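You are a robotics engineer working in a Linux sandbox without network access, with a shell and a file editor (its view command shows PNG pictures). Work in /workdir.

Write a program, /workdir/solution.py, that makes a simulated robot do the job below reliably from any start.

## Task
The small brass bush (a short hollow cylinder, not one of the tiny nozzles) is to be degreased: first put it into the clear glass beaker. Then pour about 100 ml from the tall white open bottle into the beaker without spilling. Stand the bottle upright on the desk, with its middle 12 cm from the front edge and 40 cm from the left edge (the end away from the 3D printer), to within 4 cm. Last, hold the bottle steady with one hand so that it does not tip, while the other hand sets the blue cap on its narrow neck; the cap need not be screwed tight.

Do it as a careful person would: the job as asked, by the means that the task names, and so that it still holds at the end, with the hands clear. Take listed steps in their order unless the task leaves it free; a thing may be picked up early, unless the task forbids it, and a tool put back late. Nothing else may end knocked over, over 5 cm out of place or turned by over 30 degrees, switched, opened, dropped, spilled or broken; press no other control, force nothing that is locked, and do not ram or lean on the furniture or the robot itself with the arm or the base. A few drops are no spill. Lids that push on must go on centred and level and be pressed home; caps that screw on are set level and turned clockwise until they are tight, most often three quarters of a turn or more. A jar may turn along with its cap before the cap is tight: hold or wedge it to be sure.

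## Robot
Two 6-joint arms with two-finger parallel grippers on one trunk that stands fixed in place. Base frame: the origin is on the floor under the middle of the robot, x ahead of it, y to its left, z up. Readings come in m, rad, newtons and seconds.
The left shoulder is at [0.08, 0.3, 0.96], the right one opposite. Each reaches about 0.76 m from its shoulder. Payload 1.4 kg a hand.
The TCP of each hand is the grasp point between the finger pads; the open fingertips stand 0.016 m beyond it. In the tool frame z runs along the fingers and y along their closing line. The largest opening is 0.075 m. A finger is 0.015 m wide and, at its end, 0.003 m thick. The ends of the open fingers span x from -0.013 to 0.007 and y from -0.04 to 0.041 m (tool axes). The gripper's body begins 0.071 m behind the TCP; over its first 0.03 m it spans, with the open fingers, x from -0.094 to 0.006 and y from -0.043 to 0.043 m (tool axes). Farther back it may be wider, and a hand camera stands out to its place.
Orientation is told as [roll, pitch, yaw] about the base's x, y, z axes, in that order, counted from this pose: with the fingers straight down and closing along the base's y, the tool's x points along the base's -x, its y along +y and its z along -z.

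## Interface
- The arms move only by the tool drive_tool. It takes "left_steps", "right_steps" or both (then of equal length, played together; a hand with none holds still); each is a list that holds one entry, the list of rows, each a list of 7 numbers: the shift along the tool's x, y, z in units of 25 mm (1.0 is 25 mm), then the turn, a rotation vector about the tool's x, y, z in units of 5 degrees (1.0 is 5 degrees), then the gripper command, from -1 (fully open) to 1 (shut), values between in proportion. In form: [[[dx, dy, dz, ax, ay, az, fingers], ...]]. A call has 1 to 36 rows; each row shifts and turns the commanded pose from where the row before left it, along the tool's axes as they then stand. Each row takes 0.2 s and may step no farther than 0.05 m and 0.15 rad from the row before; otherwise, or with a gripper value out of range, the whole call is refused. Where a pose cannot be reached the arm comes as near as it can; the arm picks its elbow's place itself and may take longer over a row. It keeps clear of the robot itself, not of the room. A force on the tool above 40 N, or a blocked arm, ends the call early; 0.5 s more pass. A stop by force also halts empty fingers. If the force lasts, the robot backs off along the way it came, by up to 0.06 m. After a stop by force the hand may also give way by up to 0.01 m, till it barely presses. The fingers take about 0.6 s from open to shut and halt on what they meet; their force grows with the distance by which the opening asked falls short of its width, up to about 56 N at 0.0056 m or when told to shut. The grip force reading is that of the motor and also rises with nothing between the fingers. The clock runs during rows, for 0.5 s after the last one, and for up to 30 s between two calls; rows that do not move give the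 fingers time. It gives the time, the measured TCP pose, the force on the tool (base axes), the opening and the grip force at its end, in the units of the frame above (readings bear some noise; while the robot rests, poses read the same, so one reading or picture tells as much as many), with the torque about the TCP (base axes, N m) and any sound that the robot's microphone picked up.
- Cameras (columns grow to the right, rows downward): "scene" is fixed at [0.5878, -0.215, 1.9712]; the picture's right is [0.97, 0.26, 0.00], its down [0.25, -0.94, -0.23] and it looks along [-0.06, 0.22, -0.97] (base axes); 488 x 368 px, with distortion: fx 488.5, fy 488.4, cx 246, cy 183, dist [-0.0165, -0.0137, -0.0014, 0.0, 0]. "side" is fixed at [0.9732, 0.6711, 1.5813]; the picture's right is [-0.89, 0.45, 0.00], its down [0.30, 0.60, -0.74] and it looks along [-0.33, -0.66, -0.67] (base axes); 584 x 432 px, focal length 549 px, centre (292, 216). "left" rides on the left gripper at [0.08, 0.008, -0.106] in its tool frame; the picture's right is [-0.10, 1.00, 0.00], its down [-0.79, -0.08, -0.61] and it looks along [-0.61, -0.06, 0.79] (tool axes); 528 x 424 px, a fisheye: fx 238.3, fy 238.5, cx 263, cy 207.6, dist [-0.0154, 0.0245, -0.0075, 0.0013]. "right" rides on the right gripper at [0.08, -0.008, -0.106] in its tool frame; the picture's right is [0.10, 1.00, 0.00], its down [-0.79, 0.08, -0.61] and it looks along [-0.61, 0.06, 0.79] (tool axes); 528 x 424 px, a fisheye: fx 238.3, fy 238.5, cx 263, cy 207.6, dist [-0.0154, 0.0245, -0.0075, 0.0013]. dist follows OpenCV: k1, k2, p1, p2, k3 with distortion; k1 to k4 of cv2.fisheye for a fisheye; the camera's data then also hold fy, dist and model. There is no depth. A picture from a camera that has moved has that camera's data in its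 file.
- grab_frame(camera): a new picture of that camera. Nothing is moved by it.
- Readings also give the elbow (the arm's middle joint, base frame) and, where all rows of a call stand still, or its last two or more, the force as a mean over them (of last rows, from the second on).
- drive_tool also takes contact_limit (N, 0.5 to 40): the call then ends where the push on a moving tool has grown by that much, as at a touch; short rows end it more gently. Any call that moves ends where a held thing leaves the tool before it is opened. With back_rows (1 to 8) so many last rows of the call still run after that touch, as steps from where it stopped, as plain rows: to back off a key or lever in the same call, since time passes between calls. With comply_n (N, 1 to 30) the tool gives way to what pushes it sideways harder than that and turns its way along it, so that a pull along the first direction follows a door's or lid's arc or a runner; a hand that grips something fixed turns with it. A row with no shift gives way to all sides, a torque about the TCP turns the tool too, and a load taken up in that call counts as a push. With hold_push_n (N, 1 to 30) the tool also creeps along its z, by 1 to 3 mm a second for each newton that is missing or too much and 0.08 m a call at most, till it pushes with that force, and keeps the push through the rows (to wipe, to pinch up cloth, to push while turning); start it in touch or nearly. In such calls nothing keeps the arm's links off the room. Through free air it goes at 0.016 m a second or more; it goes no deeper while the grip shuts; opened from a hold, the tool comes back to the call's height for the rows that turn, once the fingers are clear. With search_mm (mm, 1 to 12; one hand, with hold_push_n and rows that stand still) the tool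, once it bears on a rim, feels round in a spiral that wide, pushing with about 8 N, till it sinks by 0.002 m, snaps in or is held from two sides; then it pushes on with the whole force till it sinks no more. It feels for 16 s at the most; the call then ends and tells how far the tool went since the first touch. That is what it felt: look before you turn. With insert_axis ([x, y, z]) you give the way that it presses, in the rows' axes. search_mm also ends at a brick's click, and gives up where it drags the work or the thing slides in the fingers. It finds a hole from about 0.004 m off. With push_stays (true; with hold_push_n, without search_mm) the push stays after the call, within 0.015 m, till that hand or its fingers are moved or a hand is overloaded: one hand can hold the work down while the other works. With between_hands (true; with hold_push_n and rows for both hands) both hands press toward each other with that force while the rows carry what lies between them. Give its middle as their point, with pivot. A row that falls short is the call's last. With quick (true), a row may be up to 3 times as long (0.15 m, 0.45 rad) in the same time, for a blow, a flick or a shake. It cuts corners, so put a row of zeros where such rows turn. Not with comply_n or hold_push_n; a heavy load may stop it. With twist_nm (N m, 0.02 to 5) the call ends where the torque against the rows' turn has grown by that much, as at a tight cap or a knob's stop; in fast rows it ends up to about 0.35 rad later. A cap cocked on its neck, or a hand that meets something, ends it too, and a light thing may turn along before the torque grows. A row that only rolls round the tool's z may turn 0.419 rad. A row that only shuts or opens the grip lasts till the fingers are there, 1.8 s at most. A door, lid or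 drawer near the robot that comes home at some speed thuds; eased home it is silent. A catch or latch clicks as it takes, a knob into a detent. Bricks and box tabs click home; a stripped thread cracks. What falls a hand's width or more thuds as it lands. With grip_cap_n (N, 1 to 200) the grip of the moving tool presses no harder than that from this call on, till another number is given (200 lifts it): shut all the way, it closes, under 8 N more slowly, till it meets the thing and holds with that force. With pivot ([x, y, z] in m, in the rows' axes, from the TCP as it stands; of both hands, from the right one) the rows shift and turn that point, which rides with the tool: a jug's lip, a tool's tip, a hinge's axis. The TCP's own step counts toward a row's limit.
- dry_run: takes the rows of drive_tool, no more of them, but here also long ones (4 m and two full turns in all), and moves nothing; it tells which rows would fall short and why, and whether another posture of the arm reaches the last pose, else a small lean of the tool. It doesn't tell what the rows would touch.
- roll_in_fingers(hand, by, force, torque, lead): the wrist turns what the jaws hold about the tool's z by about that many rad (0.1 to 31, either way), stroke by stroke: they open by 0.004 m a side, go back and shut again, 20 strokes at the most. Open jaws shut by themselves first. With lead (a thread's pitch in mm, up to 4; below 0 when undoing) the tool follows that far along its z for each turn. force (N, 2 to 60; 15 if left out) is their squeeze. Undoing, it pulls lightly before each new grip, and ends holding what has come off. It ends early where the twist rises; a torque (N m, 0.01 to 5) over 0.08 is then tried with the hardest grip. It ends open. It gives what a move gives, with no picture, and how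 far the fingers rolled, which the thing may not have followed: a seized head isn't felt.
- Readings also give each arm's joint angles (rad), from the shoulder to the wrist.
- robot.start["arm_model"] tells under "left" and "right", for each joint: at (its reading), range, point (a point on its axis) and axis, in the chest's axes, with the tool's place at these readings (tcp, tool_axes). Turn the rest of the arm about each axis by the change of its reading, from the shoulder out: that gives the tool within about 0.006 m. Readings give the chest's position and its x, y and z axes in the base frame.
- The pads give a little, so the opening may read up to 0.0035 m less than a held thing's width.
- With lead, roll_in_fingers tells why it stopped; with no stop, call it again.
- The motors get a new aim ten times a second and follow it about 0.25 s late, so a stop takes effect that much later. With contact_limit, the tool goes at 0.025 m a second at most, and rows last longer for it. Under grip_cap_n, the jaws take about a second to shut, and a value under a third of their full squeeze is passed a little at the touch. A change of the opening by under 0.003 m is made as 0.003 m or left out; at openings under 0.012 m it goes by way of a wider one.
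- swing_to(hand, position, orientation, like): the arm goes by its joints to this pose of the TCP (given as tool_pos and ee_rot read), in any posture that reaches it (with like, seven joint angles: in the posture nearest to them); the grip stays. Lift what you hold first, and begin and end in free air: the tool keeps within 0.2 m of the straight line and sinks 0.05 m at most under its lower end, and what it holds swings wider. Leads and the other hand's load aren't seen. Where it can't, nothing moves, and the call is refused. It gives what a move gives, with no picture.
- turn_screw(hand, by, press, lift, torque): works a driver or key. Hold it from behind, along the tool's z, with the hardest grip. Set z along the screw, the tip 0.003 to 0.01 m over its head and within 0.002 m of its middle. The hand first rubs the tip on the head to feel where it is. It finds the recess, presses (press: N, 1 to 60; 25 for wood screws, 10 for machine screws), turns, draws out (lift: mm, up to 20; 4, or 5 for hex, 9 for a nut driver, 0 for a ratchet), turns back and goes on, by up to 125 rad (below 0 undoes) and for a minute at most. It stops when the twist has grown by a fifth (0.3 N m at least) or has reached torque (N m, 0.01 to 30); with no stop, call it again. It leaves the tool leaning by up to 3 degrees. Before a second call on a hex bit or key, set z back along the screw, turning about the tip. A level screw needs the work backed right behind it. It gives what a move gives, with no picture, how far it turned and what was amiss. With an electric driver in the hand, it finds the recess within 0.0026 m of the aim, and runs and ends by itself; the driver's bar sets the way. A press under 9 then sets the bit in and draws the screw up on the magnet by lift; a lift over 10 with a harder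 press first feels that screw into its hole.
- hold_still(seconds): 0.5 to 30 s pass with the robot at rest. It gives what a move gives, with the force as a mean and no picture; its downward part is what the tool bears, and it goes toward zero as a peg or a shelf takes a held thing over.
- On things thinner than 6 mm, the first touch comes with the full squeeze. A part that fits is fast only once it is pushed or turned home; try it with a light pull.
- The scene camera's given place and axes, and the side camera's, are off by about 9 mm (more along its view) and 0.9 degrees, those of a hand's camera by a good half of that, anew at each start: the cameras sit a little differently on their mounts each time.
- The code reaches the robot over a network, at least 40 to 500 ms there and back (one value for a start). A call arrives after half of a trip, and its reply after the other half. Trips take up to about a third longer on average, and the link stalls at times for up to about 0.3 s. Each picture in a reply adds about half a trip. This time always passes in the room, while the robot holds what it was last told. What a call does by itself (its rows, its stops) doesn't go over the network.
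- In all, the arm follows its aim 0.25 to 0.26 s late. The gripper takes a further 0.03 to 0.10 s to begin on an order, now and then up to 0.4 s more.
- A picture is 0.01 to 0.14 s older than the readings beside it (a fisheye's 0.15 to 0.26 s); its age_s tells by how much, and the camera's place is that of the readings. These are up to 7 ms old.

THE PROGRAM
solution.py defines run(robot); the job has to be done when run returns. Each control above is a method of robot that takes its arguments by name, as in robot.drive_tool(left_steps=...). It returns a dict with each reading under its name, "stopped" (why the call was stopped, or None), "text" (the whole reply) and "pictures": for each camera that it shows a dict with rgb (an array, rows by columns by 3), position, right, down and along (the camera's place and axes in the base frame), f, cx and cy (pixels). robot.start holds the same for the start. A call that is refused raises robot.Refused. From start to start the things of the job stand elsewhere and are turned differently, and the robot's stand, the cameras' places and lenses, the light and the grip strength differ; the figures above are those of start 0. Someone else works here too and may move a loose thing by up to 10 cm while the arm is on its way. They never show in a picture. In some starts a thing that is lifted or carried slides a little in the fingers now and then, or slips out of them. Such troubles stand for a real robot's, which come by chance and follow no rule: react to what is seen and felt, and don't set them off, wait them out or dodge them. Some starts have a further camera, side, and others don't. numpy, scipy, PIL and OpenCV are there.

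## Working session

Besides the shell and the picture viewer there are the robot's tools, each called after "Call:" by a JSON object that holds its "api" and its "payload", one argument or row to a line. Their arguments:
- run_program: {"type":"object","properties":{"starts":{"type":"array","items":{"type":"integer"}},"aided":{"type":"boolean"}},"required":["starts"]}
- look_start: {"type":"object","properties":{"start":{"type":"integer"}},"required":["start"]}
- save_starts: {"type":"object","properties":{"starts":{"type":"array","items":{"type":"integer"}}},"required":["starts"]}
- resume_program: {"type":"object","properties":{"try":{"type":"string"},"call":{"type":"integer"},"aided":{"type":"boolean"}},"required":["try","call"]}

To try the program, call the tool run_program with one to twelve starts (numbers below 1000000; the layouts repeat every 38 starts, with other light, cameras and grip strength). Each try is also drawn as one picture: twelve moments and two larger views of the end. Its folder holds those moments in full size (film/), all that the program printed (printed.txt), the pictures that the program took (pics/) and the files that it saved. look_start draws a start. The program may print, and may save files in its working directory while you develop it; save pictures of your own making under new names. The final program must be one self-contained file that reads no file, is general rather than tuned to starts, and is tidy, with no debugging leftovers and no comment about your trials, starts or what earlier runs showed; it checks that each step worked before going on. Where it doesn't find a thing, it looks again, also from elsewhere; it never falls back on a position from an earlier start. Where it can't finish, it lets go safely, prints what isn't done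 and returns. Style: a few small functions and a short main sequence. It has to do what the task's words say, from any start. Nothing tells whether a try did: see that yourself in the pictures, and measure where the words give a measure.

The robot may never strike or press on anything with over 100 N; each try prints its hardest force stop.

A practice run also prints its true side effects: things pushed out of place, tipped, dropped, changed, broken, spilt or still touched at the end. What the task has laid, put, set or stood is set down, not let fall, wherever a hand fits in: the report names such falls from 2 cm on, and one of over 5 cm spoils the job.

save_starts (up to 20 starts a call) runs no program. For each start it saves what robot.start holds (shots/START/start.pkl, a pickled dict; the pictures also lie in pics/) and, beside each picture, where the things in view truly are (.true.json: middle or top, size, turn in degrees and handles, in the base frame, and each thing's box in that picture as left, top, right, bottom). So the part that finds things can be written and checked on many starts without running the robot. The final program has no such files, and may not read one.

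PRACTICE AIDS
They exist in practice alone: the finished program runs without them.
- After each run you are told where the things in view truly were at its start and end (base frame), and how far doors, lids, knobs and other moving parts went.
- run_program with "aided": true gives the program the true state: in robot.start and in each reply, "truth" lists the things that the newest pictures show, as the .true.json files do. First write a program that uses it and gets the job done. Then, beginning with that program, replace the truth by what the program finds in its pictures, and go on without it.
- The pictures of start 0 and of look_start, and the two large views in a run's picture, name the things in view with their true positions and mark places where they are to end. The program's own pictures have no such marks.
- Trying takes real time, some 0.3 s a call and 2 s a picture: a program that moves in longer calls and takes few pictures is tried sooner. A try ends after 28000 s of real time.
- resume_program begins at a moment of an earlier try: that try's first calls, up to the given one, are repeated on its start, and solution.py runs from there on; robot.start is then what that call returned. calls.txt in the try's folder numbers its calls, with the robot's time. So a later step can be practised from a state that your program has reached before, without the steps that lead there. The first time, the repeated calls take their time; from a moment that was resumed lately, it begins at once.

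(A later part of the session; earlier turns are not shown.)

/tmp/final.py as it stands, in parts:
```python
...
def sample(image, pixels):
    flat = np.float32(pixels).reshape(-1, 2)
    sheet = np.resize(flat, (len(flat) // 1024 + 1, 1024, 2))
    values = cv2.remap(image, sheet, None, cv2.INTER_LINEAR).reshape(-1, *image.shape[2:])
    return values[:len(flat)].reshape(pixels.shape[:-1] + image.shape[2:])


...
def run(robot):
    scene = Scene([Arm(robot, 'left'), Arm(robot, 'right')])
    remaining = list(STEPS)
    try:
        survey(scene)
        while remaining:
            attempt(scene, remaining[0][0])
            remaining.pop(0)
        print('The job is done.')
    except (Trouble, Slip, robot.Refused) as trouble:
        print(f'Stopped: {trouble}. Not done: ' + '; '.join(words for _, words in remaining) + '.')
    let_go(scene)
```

Call:
{"api": "run_program", "payload": {
  "starts": [238,258,263,243,250,253],
  "aided": true
}}

```text
start 238: the program ran to its end; ended at 460 s after 274 calls; force stops 0; side effects: none; picture: runs/028_start238/film.png
truly, at the start (base frame, m): brass bush middle [0.66, 0.036, 0.758], turned 175.0 degrees; lab beaker middle [0.592, 0.095, 0.797], turned -5.0 degrees; alcohol bottle middle [0.475, -0.171, 0.827], turned 165.0 degrees; black desk top top [0.7, -0.08, 0.75], turned -90.0 degrees; alcohol bottle cap middle [0.47, 0.02, 0.758], turned -90.0 degrees; sticky note middle [0.462, -0.284, 0.754], its own corners [[0.421, -0.25, 0.753], [0.427, -0.325, 0.753], [0.502, -0.319, 0.754], [0.496, -0.244, 0.754]], 100% lying open; sticky note pad middle [0.461, -0.285, 0.751], turned -85.0 degrees; rubber grommet middle [0.53, 0.423, 0.753], turned 0.0 degrees; pennant key tag middle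 [0.558, 0.208, 0.753], turned -137.0 degrees; spray button middle [0.628, -0.39, 0.858], slid to -0.0 (shut 0.0, open 0.004); spray cap middle [0.456, -0.528, 0.764], turned -90.0 degrees; spray bottle middle [0.628, -0.39, 0.798], turned -142.0 degrees; pencil middle [0.627, -0.324, 0.754], turned -108.0 degrees; printed test tower middle [0.686, -0.338, 0.871], turned -82.0 degrees; pennant key tag middle [0.65, 0.187, 0.753], turned -142.0 degrees; nozzle packet middle [0.668, -0.152, 0.757], turned -140.0 degrees
truly, at the end (base frame, m): brass bush middle [0.598, 0.095, 0.762], turned 179.0 degrees; lab beaker middle [0.592, 0.095, 0.797], turned -5.0 degrees; alcohol bottle middle [0.521, -0.102, 0.827], turned -179.0 degrees; black desk top top [0.7, -0.08, 0.75], turned -90.0 degrees; alcohol bottle cap middle [0.521, -0.102, 0.903], turned -30.0 degrees; sticky note middle [0.462, -0.284, 0.754], its own corners [[0.421, -0.25, 0.753], [0.427, -0.325, 0.753], [0.502, -0.319, 0.754], [0.496, -0.244, 0.754]], 100% lying open; sticky note pad middle [0.461, -0.285, 0.751], turned -85.0 degrees; spray cap middle [0.456, -0.528, 0.764], turned -90.0 degrees; rubber grommet middle [0.53, 0.423, 0.753], turned 0.0 degrees; spray button middle [0.628, -0.39, 0.858], slid to -0.0 (shut 0.0, open 0.004); pennant key tag middle [0.558, 0.208, 0.753], turned -137.0 degrees; spray bottle middle [0.628, -0.39, 0.798], turned -142.0 degrees; print head lead middle [0.666, -0.509, 1.046]; printed test tower middle [0.686, -0.338, 0.871], turned -82.0 degrees
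truly, parts that move: spray button slides from 0 (shut) to 4 (open) mm: -0 at the start, -0 to -0 on the way, -0 at the end; head end stop slides from 0 (shut) to 2 (open) mm: -0 at the start, -0 to -0 on the way, -0 at the end; gantry end stop slides from 0 (shut) to 2 (open) mm: -0 at the start, -0 to -0 on the way, -0 at the end; print head slides from 0 (shut) to 170 (open) mm: 0 at the start, 0 to 0 on the way, 0 at the end; right box flap turns from 0 (shut) to 255 (open) degrees: 246 at the start, 246 to 246 on the way, 246 at the end; taped box flap turns from 0 (shut) to 255 (open) degrees: 238 at the start, 238 to 238 on the way, 238 at the end
Poured about 110 ml.
The job is done.

start 258: the program ran to its end; ended at 629 s after 332 calls; force stops 0; side effects: none; picture: runs/028_start258/film.png
truly, at the start (base frame, m): brass bush middle [0.753, 0.109, 0.758], turned -8.0 degrees; lab beaker middle [0.771, 0.014, 0.797], turned 57.0 degrees; alcohol bottle middle [0.451, -0.053, 0.827], turned -155.0 degrees; black desk top top [0.7, -0.03, 0.75], turned -90.0 degrees; alcohol bottle cap middle [0.593, 0.03, 0.758], turned -90.0 degrees; sticky note middle [0.462, -0.234, 0.754], its own corners [[0.421, -0.2, 0.753], [0.427, -0.275, 0.753], [0.502, -0.269, 0.754], [0.496, -0.194, 0.754]], 100% lying open; sticky note pad middle [0.461, -0.235, 0.751], turned -85.0 degrees; pennant key tag middle [0.558, 0.258, 0.753], turned -137.0 degrees; spray cap middle [0.456, -0.478, 0.764], turned -90.0 degrees; spray button middle [0.628, -0.34, 0.858], slid to -0.0 (shut 0.0, open 0.004); spray bottle middle [0.628, -0.34, 0.798], turned -142.0 degrees; rubber grommet middle [0.53, 0.473, 0.753], turned 0.0 degrees; pencil middle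 [0.627, -0.274, 0.754], turned -108.0 degrees; printed test tower middle [0.686, -0.288, 0.871], turned -82.0 degrees; pennant key tag middle [0.65, 0.237, 0.753], turned -142.0 degrees; head end stop middle [0.655, -0.481, 0.942], slid to -0.0 (shut 0.0, open 0.002)
truly, at the end (base frame, m): brass bush middle [0.784, 0.004, 0.762], turned -113.0 degrees; lab beaker middle [0.771, 0.014, 0.797], turned 57.0 degrees; alcohol bottle middle [0.517, -0.05, 0.827], turned -105.0 degrees; black desk top top [0.7, -0.03, 0.75], turned -90.0 degrees; alcohol bottle cap middle [0.517, -0.05, 0.903], turned -36.0 degrees; sticky note middle [0.462, -0.234, 0.754], its own corners [[0.421, -0.2, 0.753], [0.427, -0.275, 0.753], [0.502, -0.269, 0.754], [0.496, -0.194, 0.754]], 100% lying open; sticky note pad middle [0.461, -0.235, 0.751], turned -85.0 degrees; spray cap middle [0.456, -0.478, 0.764], turned -90.0 degrees; spray button middle [0.628, -0.34, 0.858], slid to -0.0 (shut 0.0, open 0.004); rubber grommet middle [0.53, 0.473, 0.753], turned 0.0 degrees; pennant key tag middle [0.558, 0.258, 0.753], turned -137.0 degrees; print head lead middle [0.666, -0.459, 1.046]; head end stop middle [0.655, -0.481, 0.942], slid to -0.0 (shut 0.0, open 0.002); spray bottle middle [0.628, -0.34, 0.798], turned -142.0 degrees; print head middle [0.638, -0.528, 0.925], slid to 0.0 (shut 0.0, open 0.17)
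truly, parts that move: spray button slides from 0 (shut) to 4 (open) mm: -0 at the start, -0 to -0 on the way, -0 at the end; head end stop slides from 0 (shut) to 2 (open) mm: -0 at the start, -0 to -0 on the way, -0 at the end; print head slides from 0 (shut) to 170 (open) mm: 0 at the start, 0 to 0 on the way, 0 at the end; gantry end stop slides from 0 (shut) to 2 (open) mm: -0 at the start, -0 to -0 on the way, -0 at the end; taped box flap turns from 0 (shut) to 255 (open) degrees: 238 at the start, 238 to 238 on the way, 238 at the end; right box flap turns from 0 (shut) to 255 (open) degrees: 246 at the start, 246 to 246 on the way, 246 at the end
Setback: the beaker is out of reach of the hand that holds the bush.
Poured about 102 ml.
The job is done.

start 263: the program ran to its end; ended at 445 s after 301 calls; force stops 0; side effects: none; picture: runs/028_start263/film.png
truly, at the start (base frame, m): brass bush middle [0.702, 0.038, 0.758], turned -79.0 degrees; lab beaker middle [0.629, 0.12, 0.797], turned 12.0 degrees; alcohol bottle middle [0.352, 0.068, 0.827], turned 147.0 degrees; black desk top top [0.6, 0.02, 0.75], turned -90.0 degrees; alcohol bottle cap middle [0.45, 0.08, 0.758], turned -90.0 degrees; spray button middle [0.528, -0.29, 0.858], slid to -0.0 (shut 0.0, open 0.004); pennant key tag middle [0.458, 0.308, 0.753], turned -137.0 degrees; spray bottle middle [0.528, -0.29, 0.798], turned -142.0 degrees; spray cap middle [0.356, -0.428, 0.764], turned -90.0 degrees; sticky note middle [0.362, -0.184, 0.754], its own corners [[0.321, -0.15, 0.753], [0.327, -0.225, 0.753], [0.402, -0.219, 0.754], [0.396, -0.144, 0.754]], 100% lying open; sticky note pad middle [0.361, -0.185, 0.751], turned -85.0 degrees; printed test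 tower middle [0.586, -0.238, 0.871], turned -82.0 degrees; pencil middle [0.527, -0.224, 0.754], turned -108.0 degrees; pennant key tag middle [0.55, 0.287, 0.753], turned -142.0 degrees; head end stop middle [0.555, -0.431, 0.942], slid to -0.0 (shut 0.0, open 0.002); gantry end stop middle [0.613, -0.374, 0.886], slid to -0.0 (shut 0.0, open 0.002)
truly, at the end (base frame, m): brass bush middle [0.625, 0.109, 0.762], turned 86.0 degrees; lab beaker middle [0.629, 0.12, 0.797], turned 12.0 degrees; alcohol bottle middle [0.422, -0.002, 0.827], turned 167.0 degrees; black desk top top [0.6, 0.02, 0.75], turned -90.0 degrees; alcohol bottle cap middle [0.422, -0.002, 0.903], turned -30.0 degrees; spray cap middle [0.356, -0.428, 0.764], turned -90.0 degrees; print head lead middle [0.566, -0.409, 1.046]; spray button middle [0.528, -0.29, 0.858], slid to -0.0 (shut 0.0, open 0.004); print head middle [0.538, -0.478, 0.925], slid to 0.0 (shut 0.0, open 0.17); sticky note middle [0.362, -0.184, 0.754], its own corners [[0.321, -0.15, 0.753], [0.327, -0.225, 0.753], [0.402, -0.219, 0.754], [0.396, -0.144, 0.754]], 100% lying open; sticky note pad middle [0.361, -0.185, 0.751], turned -85.0 degrees; pennant key tag middle [0.458, 0.308, 0.753], turned -137.0 degrees; spray bottle middle [0.528, -0.29, 0.798], turned -142.0 degrees; printed test tower middle [0.586, -0.238, 0.871], turned -82.0 degrees; rubber grommet middle [0.43, 0.523, 0.753], turned 0.0 degrees; printer gantry middle [0.59, -0.508, 0.941], slid to -0.0 (shut 0.0, open 0.2)
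truly, parts that move: spray button slides from 0 (shut) to 4 (open) mm: -0 at the start, -0 to -0 on the way, -0 at the end; head end stop slides from 0 (shut) to 2 (open) mm: -0 at the start, -0 to -0 on the way, -0 at the end; gantry end stop slides from 0 (shut) to 2 (open) mm: -0 at the start, -0 to -0 on the way, -0 at the end; print head slides from 0 (shut) to 170 (open) mm: 0 at the start, 0 to 0 on the way, 0 at the end; printer gantry slides from 0 (shut) to 200 (open) mm: -0 at the start, -0 to -0 on the way, -0 at the end; right box flap turns from 0 (shut) to 255 (open) degrees: 246 at the start, 246 to 246 on the way, 246 at the end; taped box flap turns from 0 (shut) to 255 (open) degrees: 238 at the start, 238 to 238 on the way, 238 at the end
Poured about 103 ml.
The job is done.

start 243: the program ran to its end; ended at 474 s after 270 calls; force stops 0; side effects: none; picture: runs/028_start243/film.png
truly, at the start (base frame, m): brass bush middle [0.757, 0.225, 0.758], turned -169.0 degrees; lab beaker middle [0.56, 0.126, 0.797], turned 123.0 degrees; alcohol bottle middle [0.529, -0.05, 0.827], turned -142.0 degrees; black desk top top [0.7, -0.03, 0.75], turned -90.0 degrees; alcohol bottle cap middle [0.512, 0.03, 0.758], turned -90.0 degrees; sticky note middle [0.462, -0.234, 0.754], its own corners [[0.421, -0.2, 0.753], [0.427, -0.275, 0.753], [0.502, -0.269, 0.754], [0.496, -0.194, 0.754]], 100% lying open; sticky note pad middle [0.461, -0.235, 0.751], turned -85.0 degrees; pennant key tag middle [0.558, 0.258, 0.753], turned -137.0 degrees; spray cap middle [0.456, -0.478, 0.764], turned -90.0 degrees; spray button middle [0.628, -0.34, 0.858], slid to -0.0 (shut 0.0, open 0.004); spray bottle middle [0.628, -0.34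, 0.798], turned -142.0 degrees; rubber grommet middle [0.53, 0.473, 0.753], turned 0.0 degrees; pencil middle [0.627, -0.274, 0.754], turned -108.0 degrees; printed test tower middle [0.686, -0.288, 0.871], turned -82.0 degrees; pennant key tag middle [0.65, 0.237, 0.753], turned -142.0 degrees; head end stop middle [0.655, -0.481, 0.942], slid to -0.0 (shut 0.0, open 0.002)
truly, at the end (base frame, m): brass bush middle [0.575, 0.116, 0.762], turned 72.0 degrees; lab beaker middle [0.56, 0.126, 0.797], turned 123.0 degrees; alcohol bottle middle [0.524, -0.047, 0.827], turned -131.0 degrees; black desk top top [0.7, -0.03, 0.75], turned -90.0 degrees; alcohol bottle cap middle [0.524, -0.047, 0.903], turned 178.0 degrees; sticky note middle [0.462, -0.234, 0.754], its own corners [[0.421, -0.2, 0.753], [0.427, -0.275, 0.753], [0.502, -0.269, 0.754], [0.496, -0.194, 0.754]], 100% lying open; sticky note pad middle [0.461, -0.235, 0.751], turned -85.0 degrees; spray cap middle [0.456, -0.478, 0.764], turned -90.0 degrees; spray button middle [0.628, -0.34, 0.858], slid to -0.0 (shut 0.0, open 0.004); rubber grommet middle [0.53, 0.473, 0.753], turned 0.0 degrees; pennant key tag middle [0.558, 0.258, 0.753], turned -137.0 degrees; print head lead middle [0.666, -0.459, 1.046]; spray bottle middle [0.628, -0.34, 0.798], turned -142.0 degrees; print head middle [0.638, -0.528, 0.925], slid to 0.0 (shut 0.0, open 0.17)
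truly, parts that move: spray button slides from 0 (shut) to 4 (open) mm: -0 at the start, -0 to -0 on the way, -0 at the end; head end stop slides from 0 (shut) to 2 (open) mm: -0 at the start, -0 to -0 on the way, -0 at the end; print head slides from 0 (shut) to 170 (open) mm: 0 at the start, 0 to 0 on the way, 0 at the end; gantry end stop slides from 0 (shut) to 2 (open) mm: -0 at the start, -0 to -0 on the way, -0 at the end; right box flap turns from 0 (shut) to 255 (open) degrees: 246 at the start, 246 to 246 on the way, 246 at the end; printer power switch turns from -12 (shut) to 12 (open) degrees: -12 at the start, -12 to -12 on the way, -12 at the end; printer gantry slides from 0 (shut) to 200 (open) mm: -0 at the start, -0 to -0 on the way, -0 at the end
Poured about 99 ml.
The job is done.

start 250: the program ran to its end; ended at 509 s after 403 calls; force stops 0; side effects: none; picture: runs/028_start250/film.png
truly, at the start (base frame, m): brass bush middle [0.567, 0.135, 0.758], turned -81.0 degrees; lab beaker middle [0.455, 0.074, 0.797], turned -148.0 degrees; alcohol bottle middle [0.405, -0.181, 0.827], turned -101.0 degrees; black desk top top [0.65, -0.08, 0.75], turned -90.0 degrees; alcohol bottle cap middle [0.42, -0.077, 0.758], turned -90.0 degrees; sticky note middle [0.412, -0.284, 0.754], its own corners [[0.371, -0.25, 0.753], [0.377, -0.325, 0.753], [0.452, -0.319, 0.754], [0.446, -0.244, 0.754]], 100% lying open; sticky note pad middle [0.411, -0.285, 0.751], turned -85.0 degrees; pennant key tag middle [0.508, 0.208, 0.753], turned -137.0 degrees; rubber grommet middle [0.48, 0.423, 0.753], turned 0.0 degrees; spray button middle [0.578, -0.39, 0.858], slid to -0.0 (shut 0.0, open 0.004); spray bottle middle [0.578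, -0.39, 0.798], turned -142.0 degrees; pencil middle [0.577, -0.324, 0.754], turned -108.0 degrees; printed test tower middle [0.636, -0.338, 0.871], turned -82.0 degrees; spray cap middle [0.406, -0.528, 0.764], turned -90.0 degrees; pennant key tag middle [0.6, 0.187, 0.753], turned -142.0 degrees; nozzle packet middle [0.618, -0.152, 0.757], turned -140.0 degrees
truly, at the end (base frame, m): brass bush middle [0.464, 0.057, 0.762], turned -4.0 degrees; lab beaker middle [0.454, 0.074, 0.797], turned -148.0 degrees; alcohol bottle middle [0.47, -0.094, 0.827], turned -131.0 degrees; black desk top top [0.65, -0.08, 0.75], turned -90.0 degrees; alcohol bottle cap middle [0.47, -0.094, 0.903], turned -138.0 degrees; sticky note middle [0.412, -0.284, 0.754], its own corners [[0.371, -0.25, 0.753], [0.377, -0.325, 0.753], [0.452, -0.319, 0.754], [0.446, -0.244, 0.754]], 100% lying open; sticky note pad middle [0.411, -0.285, 0.751], turned -85.0 degrees; spray cap middle [0.406, -0.528, 0.764], turned -90.0 degrees; spray button middle [0.578, -0.39, 0.858], slid to -0.0 (shut 0.0, open 0.004); rubber grommet middle [0.48, 0.423, 0.753], turned 0.0 degrees; pennant key tag middle [0.508, 0.208, 0.753], turned -137.0 degrees; print head lead middle [0.616, -0.509, 1.046]; spray bottle middle [0.578, -0.39, 0.798], turned -142.0 degrees; printed test tower middle [0.636, -0.338, 0.871], turned -82.0 degrees; pencil middle [0.577, -0.324, 0.754], turned -108.0 degrees; print head middle [0.588, -0.578, 0.925], slid to 0.0 (shut 0.0, open 0.17)
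truly, parts that move: spray button slides from 0 (shut) to 4 (open) mm: -0 at the start, -0 to -0 on the way, -0 at the end; head end stop slides from 0 (shut) to 2 (open) mm: -0 at the start, -0 to -0 on the way, -0 at the end; gantry end stop slides from 0 (shut) to 2 (open) mm: -0 at the start, -0 to -0 on the way, -0 at the end; print head slides from 0 (shut) to 170 (open) mm: 0 at the start, 0 to 0 on the way, 0 at the end; taped box flap turns from 0 (shut) to 255 (open) degrees: 238 at the start, 238 to 238 on the way, 238 at the end; printer power switch turns from -12 (shut) to 12 (open) degrees: -12 at the start, -12 to -12 on the way, -12 at the end; right box flap turns from 0 (shut) to 255 (open) degrees: 246 at the start, 246 to 246 on the way, 246 at the end
Poured about 96 ml.
The job is done.

start 253: the program ran to its end; ended at 482 s after 286 calls; force stops 0; side effects: none; picture: runs/028_start253/film.png
truly, at the start (base frame, m): brass bush middle [0.77, 0.174, 0.758], turned 84.0 degrees; lab beaker middle [0.678, 0.072, 0.797], turned -10.0 degrees; alcohol bottle middle [0.527, -0.076, 0.827], turned -9.0 degrees; black desk top top [0.75, -0.03, 0.75], turned -90.0 degrees; alcohol bottle cap middle [0.52, 0.077, 0.758], turned -90.0 degrees; sticky note middle [0.512, -0.234, 0.754], its own corners [[0.471, -0.2, 0.753], [0.477, -0.275, 0.753], [0.552, -0.269, 0.754], [0.546, -0.194, 0.754]], 100% lying open; sticky note pad middle [0.511, -0.235, 0.751], turned -85.0 degrees; spray cap middle [0.506, -0.478, 0.764], turned -90.0 degrees; pennant key tag middle [0.608, 0.258, 0.753], turned -137.0 degrees; rubber grommet middle [0.58, 0.473, 0.753], turned 0.0 degrees; spray button middle [0.678, -0.34, 0.858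], slid to -0.0 (shut 0.0, open 0.004); spray bottle middle [0.678, -0.34, 0.798], turned -142.0 degrees; pencil middle [0.677, -0.274, 0.754], turned -108.0 degrees; pennant key tag middle [0.7, 0.237, 0.753], turned -142.0 degrees; printed test tower middle [0.736, -0.288, 0.871], turned -82.0 degrees; print head middle [0.688, -0.528, 0.925], slid to 0.0 (shut 0.0, open 0.17)
truly, at the end (base frame, m): brass bush middle [0.666, 0.069, 0.762], turned -100.0 degrees; lab beaker middle [0.678, 0.072, 0.797], turned -10.0 degrees; alcohol bottle middle [0.571, -0.055, 0.827], turned -6.0 degrees; black desk top top [0.75, -0.03, 0.75], turned -90.0 degrees; alcohol bottle cap middle [0.571, -0.055, 0.903], turned -50.0 degrees; sticky note middle [0.512, -0.234, 0.754], its own corners [[0.471, -0.2, 0.753], [0.477, -0.275, 0.753], [0.552, -0.269, 0.754], [0.546, -0.194, 0.754]], 100% lying open; sticky note pad middle [0.511, -0.235, 0.751], turned -85.0 degrees; spray cap middle [0.506, -0.478, 0.764], turned -90.0 degrees; rubber grommet middle [0.58, 0.473, 0.753], turned 0.0 degrees; spray button middle [0.678, -0.34, 0.858], slid to -0.0 (shut 0.0, open 0.004); pennant key tag middle [0.608, 0.258, 0.753], turned -137.0 degrees
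truly, parts that move: spray button slides from 0 (shut) to 4 (open) mm: -0 at the start, -0 to -0 on the way, -0 at the end; print head slides from 0 (shut) to 170 (open) mm: 0 at the start, 0 to 0 on the way, 0 at the end; gantry end stop slides from 0 (shut) to 2 (open) mm: -0 at the start, -0 to -0 on the way, -0 at the end; right box flap turns from 0 (shut) to 255 (open) degrees: 246 at the start, 246 to 246 on the way, 246 at the end; taped box flap turns from 0 (shut) to 255 (open) degrees: 238 at the start, 238 to 238 on the way, 238 at the end
Poured about 109 ml.
The job is done.
```

```bash
cd /workdir; for s in 238 258 263 243 250 253; do echo == $s; grep -E "watch bottle|SETBACK|poured|plan_bush|grasped" runs/028_start$s/dbg.txt | cut -c1-170 | head -14; grep -c " gap " runs/028_start$s/dbg.txt; done
```

```text
== 238
  plan_bush 0.33 right 0.03 yaw,tilt,roll [39 54 20] z 0.0219 elbow [70 53 39]
  grasped 0.0152
    watch bottle 0.75 0.68 [-1.3 -0.8 1.7]
  grasped 0.0651
  poured 110.17663610909845
  grasped 0.0319
    watch bottle 0.66 0.72 [3.4 -1.9 -0.7]
    watch bottle 0.65 0.74 [-0.6 -1.5 -0.2]
5
== 258
  plan_bush 2.27 left 0.03 yaw,tilt,roll [-25 61 35] z 0.0241 elbow [69 50 31]
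  grasped 0.0152
SETBACK the beaker is out of reach of the hand that holds the bush
  plan_bush 0.66 left 0.04 yaw,tilt,roll [-9 45 0] z 0.0186 elbow [133 135 135]
  grasped 0.0154
    watch bottle 0.76 0.46 [-0.2 3.1 -4.1]
  grasped 0.0645
  poured 102.24391830924338
  grasped 0.0321
    watch bottle 0.52 0.66 [0.3 -1.2 -0.2]
    watch bottle 0.52 0.58 [-0.8 3.8 -0.6]
7
== 263
  plan_bush 0.57 right 0.03 yaw,tilt,roll [18 56 30] z 0.0237 elbow [61 51 43]
  grasped 0.0148
    watch bottle 0.59 0.61 [-0.4 -2.1 -1.1]
  grasped 0.0647
  poured 103.12533139811619
  grasped 0.032
    watch bottle 0.71 0.66 [1.3 0.3 4.1]
    watch bottle 0.69 0.68 [-2.2 2.3 0.6]
9
== 243
  plan_bush -0.03 left 0.04 yaw,tilt,roll [-16 54 -0] z 0.0215 elbow [72 56 43]
  grasped 0.0149
    watch bottle 0.47 0.64 [3 4.8 0]
  grasped 0.0647
  poured 98.71826595375224
  grasped 0.0321
    watch bottle 0.48 0.76 [2.3 1.9 0.7]
    watch bottle 0.51 0.54 [-3.2 0.5 -3]
6
== 250
  plan_bush -0.17 left 0.04 yaw,tilt,roll [-88 30 -0] z 0.0199 elbow [47 51 53]
  grasped 0.0154
    watch bottle 0.6 0.8 [0 4.4 2.2]
  grasped 0.0637
  poured 89.90413506502435
  poured 96.07402668713387
  grasped 0.0321
    watch bottle 0.51 0.7 [3.9 0.9 -1.1]
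    watch bottle 0.57 0.52 [-2.9 5.7 0.3]
31
== 253
  plan_bush 0.51 left 0.03 yaw,tilt,roll [-20 59 30] z 0.0234 elbow [63 52 44]
  grasped 0.0151
    watch bottle 0.81 0.73 [3.6 -5.1 -0.3]
  grasped 0.0646
  poured 109.29522302022569
  grasped 0.032
    watch bottle 0.78 0.75 [4.6 0.9 0.8]
    watch bottle 0.59 0.69 [-1.1 -3.7 -0.8]
5
```

View /workdir/runs/028_start238/film.png

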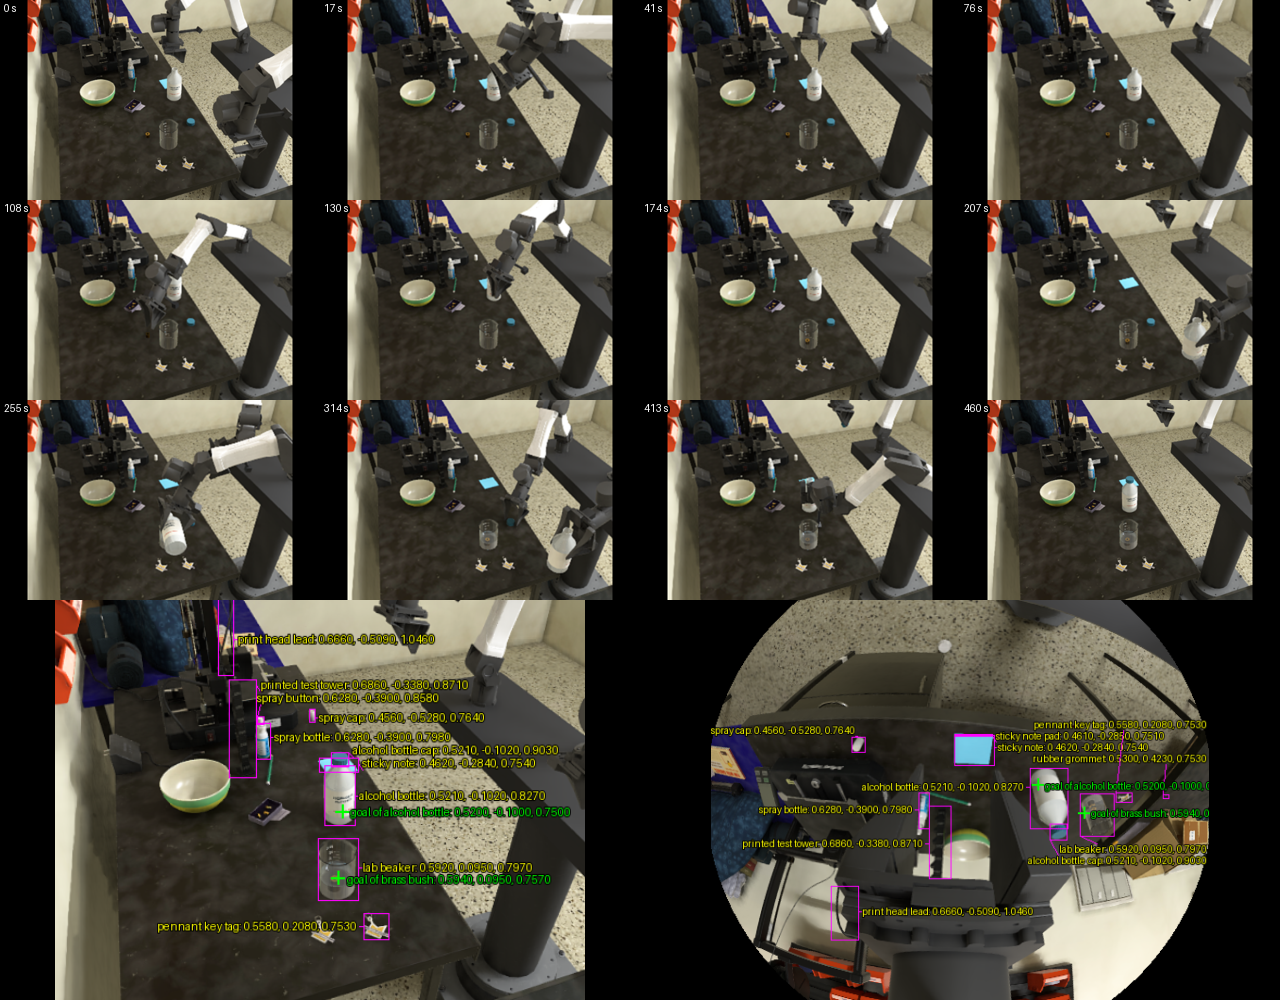

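```bash
cd /workdir && grep -A200 "forward" runs/028_start250/dbg.txt | grep -E "forward|gap|TRUE|true" | cut -c1-150 | head -45; echo; for s in 238 253; do grep -E "^  pour |seen|poured" runs/028_start$s/dbg.txt | cut -c1-110 | tail -22; done; cat dev/t34.py | head -30 | cut -c1-220
```

```text
  forward [-0.12 -0.99 -0]
    true cap est-true [2.9 -0.1 0] tilt 0 cap-neck [-4 -1 28.5] 0
    true cap est-true [1.6 2.6 -0.1] tilt 0 cap-neck [-4 -1 28.5] 0
    true cap est-true [3.5 5.1 0.6] tilt 1 cap-neck [-2 -1 14.5] 0
    true cap est-true [2.1 4.4 0.3] tilt 1 cap-neck [2 1 7.5] 0
    true cap est-true [1.9 3.5 0.7] tilt 1 cap-neck [1 2 -0.5] 0
  gap [0.3 -0.8 0]
    true cap est-true [2.1 3.4 0.2] tilt 1 cap-neck [0 3 0.5] 0
  gap [-0.5 0.6 1.2]
    true cap est-true [2.3 3 0.2] tilt 1 cap-neck [0 3 0.5] 0
  gap [0 0.2 1]
    true cap est-true [0.6 2.5 0.2] tilt 1 cap-neck [2 2 0.5] 0
  gap [1.4 -0.8 1.1]
    true cap est-true [0.6 2.4 0.1] tilt 1 cap-neck [2 0 0.5] 0
  gap [1.3 -1.8 1.3]
    true cap est-true [0.8 2.2 0] tilt 1 cap-neck [0 -2 -0.5] 0
  gap [-0.5 -4 -0.3]
    true cap est-true [0.5 2.8 0.1] tilt 1 cap-neck [1 -3 -0.5] 0
  gap [-0.9 -4.5 -0.1]
    true cap est-true [1.2 2 -0.2] tilt 1 cap-neck [0 -3 -0.5] 0
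  gap [-0.9 -4.3 -0.2]
    true cap est-true [0.7 2.5 -0.1] tilt 1 cap-neck [-1 -7 -0.5] 0
  gap [-2.4 -7.9 0.8]
    true cap est-true [0.7 2.4 -0.1] tilt 1 cap-neck [-1 -7 -0.5] 0
  gap [-2.6 -8.7 0.4]
  forward [-0.13 -0.99 -0]
    true cap est-true [3.7 4.4 0.4] tilt 1 cap-neck [-3 3 23.5] 0
    true cap est-true [3.4 5 0.6] tilt 1 cap-neck [-3 3 23.5] 0
    true cap est-true [1.5 4.4 0.1] tilt 1 cap-neck [3 7 16.5] 0
    true cap est-true [0.6 3.5 -0.3] tilt 1 cap-neck [2 8 4.5] 0
    true cap est-true [0.3 3 0.1] tilt 1 cap-neck [3 7 -0.5] 0
  gap [1.3 4.9 0.3]
    true cap est-true [1 3.4 -0.1] tilt 1 cap-neck [2 6 -0.5] 0
  gap [1.3 4.3 -0.2]
    true cap est-true [0.9 3.3 -0.4] tilt 1 cap-neck [2 5 -0.5] 0
  gap [1.1 3.3 -0]
    true cap est-true [0.1 3.1 -0.3] tilt 1 cap-neck [3 5 -0.5] 0
  gap [1.2 2.7 0.1]
    true cap est-true [0.8 3.5 0.2] tilt 1 cap-neck [2 4 -0.5] 0
  gap [1.1 2.3 0.3]
    true cap est-true [0.9 3.2 0.1] tilt 1 cap-neck [2 4 -0.5] 0
  gap [1.3 2.8 0.4]
    true cap est-true [0.9 2.7 -0.1] tilt 1 cap-neck [2 4 -0.5] 0
  gap [1.3 2.4 0.5]
    true cap est-true [0.4 3.2 -0.5] tilt 1 cap-neck [2 1 -0.5] 0

    seen 0.0 least -217.3 content 0
  pour 80.0 true 79.2 ml 0.0 rate 0.0 t 243.3 [-0.7 -3.8 -0.2]
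    seen 0.0 least -185.0 content 0
  pour 82.5 true 81.4 ml 0.0 rate 0.0 t 244.7 [-1.4 -3.1 -0.9]
    seen 0.0 least -152.9 content 0
  pour 85.0 true 84.0 ml 0.0 rate 0.0 t 245.9 [-0.3 -3.5 -0.1]
    seen 1.8 least -121.5 content 0
  pour 87.5 true 86.4 ml 1.8 rate 1.3 t 247.3 [-1.8 -3.6 -0.5]
    seen 25.6 least 25.6 content 117
  pour 90.0 true 88.9 ml 25.6 rate 18.3 t 248.6 [-0.3 -3.7 -0.5]
    seen 50.2 least 42.5 content 117
  pour 91.5 true 90.2 ml 50.2 rate 19.0 t 249.9 [-0.9 -3.2 1.3]
    seen 67.9 least 51.4 content 117
  pour 92.3 true 91.5 ml 67.9 rate 13.6 t 251.2 [-1 -3.2 0.9]
    seen 77.6 least 57.0 content 117
  pour 92.9 true 91.7 ml 77.6 rate 8.1 t 252.4 [-0.2 -3.5 0]
    seen 87.3 least 63.0 content 117
  pour 93.5 true 92.4 ml 87.3 rate 7.5 t 253.7 [0.2 -1.8 0.1]
    seen 109.3 least 65.4 content 117
  pour 93.7 true 92.8 ml 109.3 rate 20.0 t 254.8 [-0.7 -3.7 -0]
    seen 110.2 least 65.4 content 117
  poured 110.17663610909845
    seen 0.0 least -248.9 content 0
  pour 77.5 true 76.8 ml 0.0 rate 0.0 t 255.7 [-1.5 -2.5 -6.5]
    seen 0.0 least -217.3 content 0
  pour 80.0 true 79.1 ml 0.0 rate 0.0 t 257.4 [-1.8 -2.3 -3.3]
    seen 0.0 least -185.0 content 0
  pour 82.5 true 81.5 ml 0.0 rate 0.0 t 258.9 [0.7 -3.1 3.5]
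    seen 0.0 least -152.9 content 0
  pour 85.0 true 83.9 ml 0.0 rate 0.0 t 260.5 [-0 -3.6 3.2]
    seen 19.4 least 19.4 content 141
  pour 87.5 true 86.4 ml 19.4 rate 12.9 t 262.0 [-2.4 -3.3 -1.9]
    seen 35.3 least 37.5 content 141
  pour 89.0 true 88.3 ml 35.6 rate 10.2 t 263.6 [-2.4 -0.7 -3.3]
    seen 55.5 least 54.9 content 141
  pour 90.5 true 89.9 ml 55.5 rate 11.7 t 265.3 [-3.2 -1 -8.1]
    seen 74.0 least 68.4 content 141
  pour 91.7 true 91.2 ml 74.0 rate 14.2 t 266.6 [-1.7 -1.1 -3.4]
    seen 85.5 least 70.9 content 141
  pour 91.9 true 92.2 ml 85.5 rate 7.6 t 268.1 [-0.1 0.8 -0.6]
    seen 100.5 least 74.1 content 141
  pour 92.2 true 92.1 ml 100.5 rate 11.5 t 269.4 [-0.2 0.4 -0.2]
    seen 109.3 least 74.1 content 141
  poured 109.29522302022569
# cap seating: bias of the sighted gap along/across the line of sight, sweeps needed
import re,glob,sys,numpy as np
num=lambda s:np.array([float(x) for x in s.split()])
for d in sorted(sum((glob.glob('runs/%s*'%a) for a in sys.argv[1:]),[])):
    try: L=open(d+'/dbg.txt').read().split('\n')
    except: continue
    f=t=None; B=[]; sweeps=[]; 
    for l in L:
        if 'forward' in l: f=num(re.search(r'\[(.*)\]',l)[1]); s=np.array([-f[1],f[0],0]); sweeps.append([]); el=0
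        m=re.search(r'cap-neck \[(.*?)\]',l)
        if m: t=num(m[1])
        m=re.search(r'cap off \[(.*?)\] elbow (\S+)',l)
        if m and t is not None and f is not None and -3<t[2]<12: e=t-num(m[1]); B.append([e@f,e@s,e[2]]); el=m[2]
        if l.strip().startswith('gap') and t is not None and sweeps: sweeps[-1].append('%d,%d%s'%(round(t@f),round(t@s),'*' if t[2]<-3 else ''))
    if B:
        print(d[5:8],d[14:].rjust(3),'true-est fwd,lat,z',np.mean(B,0).round(1),np.std(B,0).round(1),'el',el,len(sweeps))
        for w in sweeps[:4]: print('       ',' '.join(w))
```

```bash
cd /workdir && python3 dev/t34.py 028 023 | cut -c1-150 | head -50
```

```text
023 152 true-est fwd,lat,z [-2.1 -0.2  0.3] [0.3 0.5 0.3] el 49.0 1
        -3,0 -2,0 -2,1* -2,1* -1,0* -1,0* -1,0*
023 153 true-est fwd,lat,z [-0.  -0.1  0.3] [0.1 0.4 0.1] el 59.0 1
        1,-1 -1,0* -1,0* -2,0* -1,0* -1,0*
023 154 true-est fwd,lat,z [0.5 0.3 0.4] [0.2 0.2 0.1] el 44.0 1
        -1,0* -1,0* 0,1* 0,0* 0,0*
023 155 true-est fwd,lat,z [-1.5  0.2 -0.3] [0.7 0.1 0.4] el 52.0 1
        -2,0 -1,0 -2,-1* -2,-1* -2,0* 0,1* 0,1*
023 158 true-est fwd,lat,z [-2.6  0.8  1.2] [0.2 0.4 0.6] el 56.0 1
        -2,0 -1,0* -1,0* -1,0* -1,0* -1,0*
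023 159 true-est fwd,lat,z [-0.4  0.9 -0.1] [0.4 0.1 0.3] el 55.0 1
        0,1 -1,0* -2,-1* 0,0* 0,0*
023 161 true-est fwd,lat,z [-1.4 -0.4 -0.7] [0.4 0.3 0.2] el 44.0 2
        
        -1,1* -1,1* -1,-1 0,-1 0,-1 0,-1 0,-1* 2,-1* 2,-1* 0,-1* 0,-1*
023 163 true-est fwd,lat,z [-1.7 -0.1  0.4] [0.1 0.1 0.4] el 141.0 1
        -1,0 -2,1* -2,1* 0,0* -1,1* -1,1*
023 165 true-est fwd,lat,z [-1.   0.5 -0.1] [0.1 0.1 0.1] el 69.0 1
        -2,2 -1,2* 0,0* 0,0* 0,0* -1,1* -1,1*
023 166 true-est fwd,lat,z [-1.1 -0.2 -0.7] [0.4 0.3 0.6] el 49.0 1
        1,2 0,1 1,2 1,1 -1,-1 -1,-1* -1,-1* -1,-1* -1,-1* 1,-2*
023 168 true-est fwd,lat,z [-2.9 -0.4  1.2] [0.2 0.5 0.6] el 75.0 1
        -2,-2 -1,-2 -1,-1 -1,-2 -1,-1 -1,0* 0,1* 0,1*
023 178 true-est fwd,lat,z [-1.9 -0.4  0.7] [0.  0.5 0.3] el 97.0 1
        -2,-1 -2,0* -2,0* -2,-1* -1,-1* -1,-1*
028 238 true-est fwd,lat,z [-0.1 -0.8  0.2] [0.2 0.  0.2] el 60.0 1
        1,-1 -1,-1* -1,-1* 1,1* 1,1*
028 243 true-est fwd,lat,z [-0.9  0.5  1.7] [0.2 0.1 0.2] el 66.0 1
        -1,1 -1,0* -1,0* -1,0* -1,0* -1,0*
028 250 true-est fwd,lat,z [-1.2  0.8 -0.5] [0.6 0.5 0.4] el 55.0 3
        -2,1 -3,0 -3,0 -2,2 0,2 2,0 3,1 3,0 7,0 7,0
        -7,2 -6,1 -5,1 -5,2 -4,1 -4,1 -4,1 -1,2 -1,2 0,0*
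        -4,1 -3,2 -4,0 -4,0 -4,1 -3,3 -2,2 1,0* 1,0* 1,0* 1,0*
028 253 true-est fwd,lat,z [-0.9 -0.5 -0.2] [0. 0. 0.] el 46.0 1
        0,0* 0,0* 0,0* 1,0* 1,0*
028 258 true-est fwd,lat,z [0.3 0.2 0.3] [0.3 0.1 0.3] el 63.0 1
        1,0 1,0 0,1* 0,1* 0,1* 0,1* 0,1*
028 263 true-est fwd,lat,z [-4.9 -0.5  2.2] [0.2 0.4 0.5] el 91.0 1
        -5,-2 -5,-2 -4,-2 -3,-1 -3,0 -2,2* -2,2* -1,0* -1,0*
```

```bash
cd /workdir && python3 - <<'EOF'
import sys; sys.path.insert(0,'dev'); from ed import *
sub(M,"    except (Trouble, Slip, robot.Refused) as trouble:\n","    except Exception as trouble:        # whatever it is, the hands have to let go safely\n")
EOF
python3 dev/final.py && grep -nE "DBG|truth|open\(['\"]|pickle|print\(" solution.py | head -20; grep -n "#" solution.py | grep -v "# ------" | cut -c1-170; python3 -c "
import random; random.seed(2412); s=random.sample(range(1000,1000000),12); print(s,[x%38 for x in s])"; (timeout 500 python3 dev/mock.py 20 > /tmp/m3b.txt 2>&1 & timeout 500 python3 dev/mock.py 12 slip:bush:4 move:bottle:2 > /tmp/m9b.txt 2>&1; wait); tail -n 8 /tmp/m3b.txt /tmp/m9b.txt | cut -c1-200
```

```text
unused: ['run']
 long seat_cap 32
1654 lines; longest 120 ; over 120: 0
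1397:    print(f'Poured about {poured:.0f} ml.')
1625:            print(f'Setback: {setback}.')
1650:        print('The job is done.')
1652:        print(f'Stopped: {trouble}. Not done: ' + '; '.join(words for _, words in remaining) + '.')
91:LEAST_BEND = 0.3            # a straighter elbow does not come to rest
131:    profile: tuple        # (radius, height) from the foot to the top
132:    tint: tuple           # the mix of log red, green and blue in which it outshines the desk
133:    contrast: float       # by about how much at the least
134:    topless: bool = False  # whether its outline leaves out the top face
150:CAP_WALL = replace(CAP, topless=True)       # at a grazing view the cap's top looks grey
170:# Cross-sections along the tool's z: (z, least x, most x, thickness). A finger's start at its pad.
292:        if thing is BOTTLE:         # before the light wall, a faint edge of either sign has to do
355:    prior = np.r_[np.broadcast_to(slack, 3), lean, lean, 0.25]       # the last is the swelling by blur, in pixels
397:# An arm's errors: six joint offsets, the sag of three joints, the camera's turn and shift
398:# on its mount, the shoulder's shift. Together they leave the TCP about where it reads at the home pose.
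491:PLAY = radians([0.23, 0.62, 0.3, 0.3, 0.33, 0.27])      # by how much each soft joint trails its command
492:SAG = radians([0, 0.65, 0.55, 1.3, 0, 0])               # how far the bottle's weight draws each joint down
515:        self.load, self.hold = None, None       # the held thing and its pose in the tool's frame
516:        self.misses = 0                         # grasps in a row that came up empty
677:# The workplace, from the desk's front left corner.
679:    box((0.05, 0.09, -0.7), (0.7, 1, 0.17)),         # next desk
680:    box((0.68, -2, -0.7), (1, 1, 2)),                # wall
681:    box((0.47, -2, 0.41), (1, 1, 2)),                # bins on the wall
682:    box((0.16, -2, 0), (0.7, -0.75, 0.7)),           # printer
683:    box((0.03, -2, 0), (0.2, -0.76, 0.15)),          # its base
684:    box((0.2, -0.72, 0), (0.32, -0.61, 0.25)),       # test tower and spray bottle
685:    post(0.412, -0.553, 0.085, 0.075),               # bowl
686:    post(0.061, -0.585, 0.055, 0.010),               # note pad
687:    post(0.268, -0.452, 0.045, 0.015),               # nozzle packet
688:    post(0.158, -0.092, 0.028, 0.005),               # key tags
825:DESK_MIDDLE = np.array([0.17, -0.3, 0.0])           # from the desk's front left corner
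866:        self.loose = [BOTTLE, CAP, BUSH, BEAKER]        # the things that are either on the desk or in a hand
971:            enough = np.interp(score, (0.8, 0.9), (0.42 if lead else 0.25, 0.05))      # a toppled thing fits badly
999:        change -= 0.7 * (change @ sight) * sight        # a picture tells the bearing better than the range
1025:# Poses of the left hand, mirrored for the right one: x, y, z, and yaw and tilt in degrees.
1067:PAD = np.array([-0.003, 0.0, 0.009])       # where the fingertips bear on a small thing
1074:    beyond = 0.005 * (roll != 0) + 0.003 * (arm.misses % 3) - short     # rolled fingers have to reach farther round
1152:    steep = np.minimum(tilt, radians(40))           # from a flat hand the beaker would be seen before the light wall
1196:GOAL = np.array([0.12, -0.40, 0.0])         # from the desk's front left corner
1201:STEEPEST = 108              # degrees of tipping at which the bottle has run empty
1464:SEAT_DEPTH = 0.009          # how far the cap sinks over the neck
1465:CAP_RELEASE = 0.045         # the opening that lets go of it
1579:    scene.spots[BOTTLE] = on_desk(place(holder.pose @ inv(way[-1])))      # the hand may have shifted it
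1651:    except Exception as trouble:        # whatever it is, the hands have to let go safely
[358571, 495473, 17632, 692772, 236667, 763840, 403288, 993325, 489169, 336963, 876892, 670085] [3, 29, 0, 32, 3, 2, 32, 5, 33, 17, 4, 31]
==> /tmp/m3b.txt <==
Setback: the bottle is not where it was.
  grip bottle [  4.5   7.8  83.0]
Poured about 101 ml.
  grip brass bush [ 29.4 -99.6   6.2]
  grip cap [ -6.3  -2.3  10.2]
  grip bottle [ -0.0   1.5 101.7]
The job is done.
mock 20 calls 220 pics 72 cpu 125 | bush in True ml 98 goal off 4 seated True held [None, None]

==> /tmp/m9b.txt <==
Setback: the bottle is not where it was.
  grip bottle [  7.8  -3.9  96.3]
Poured about 95 ml.
  grip brass bush [-98.3  -9.3   6.6]
  grip cap [ -5.1   3.0  10.6]
  grip bottle [ -0.2   0.3 100.1]
The job is done.
mock 12 calls 266 pics 66 cpu 124 | bush in True ml 91 goal off 2 seated True held [None, None]
```

```bash
cd /workdir && cp solution.py dev/final_v1.py
```

```text
(no output)
```

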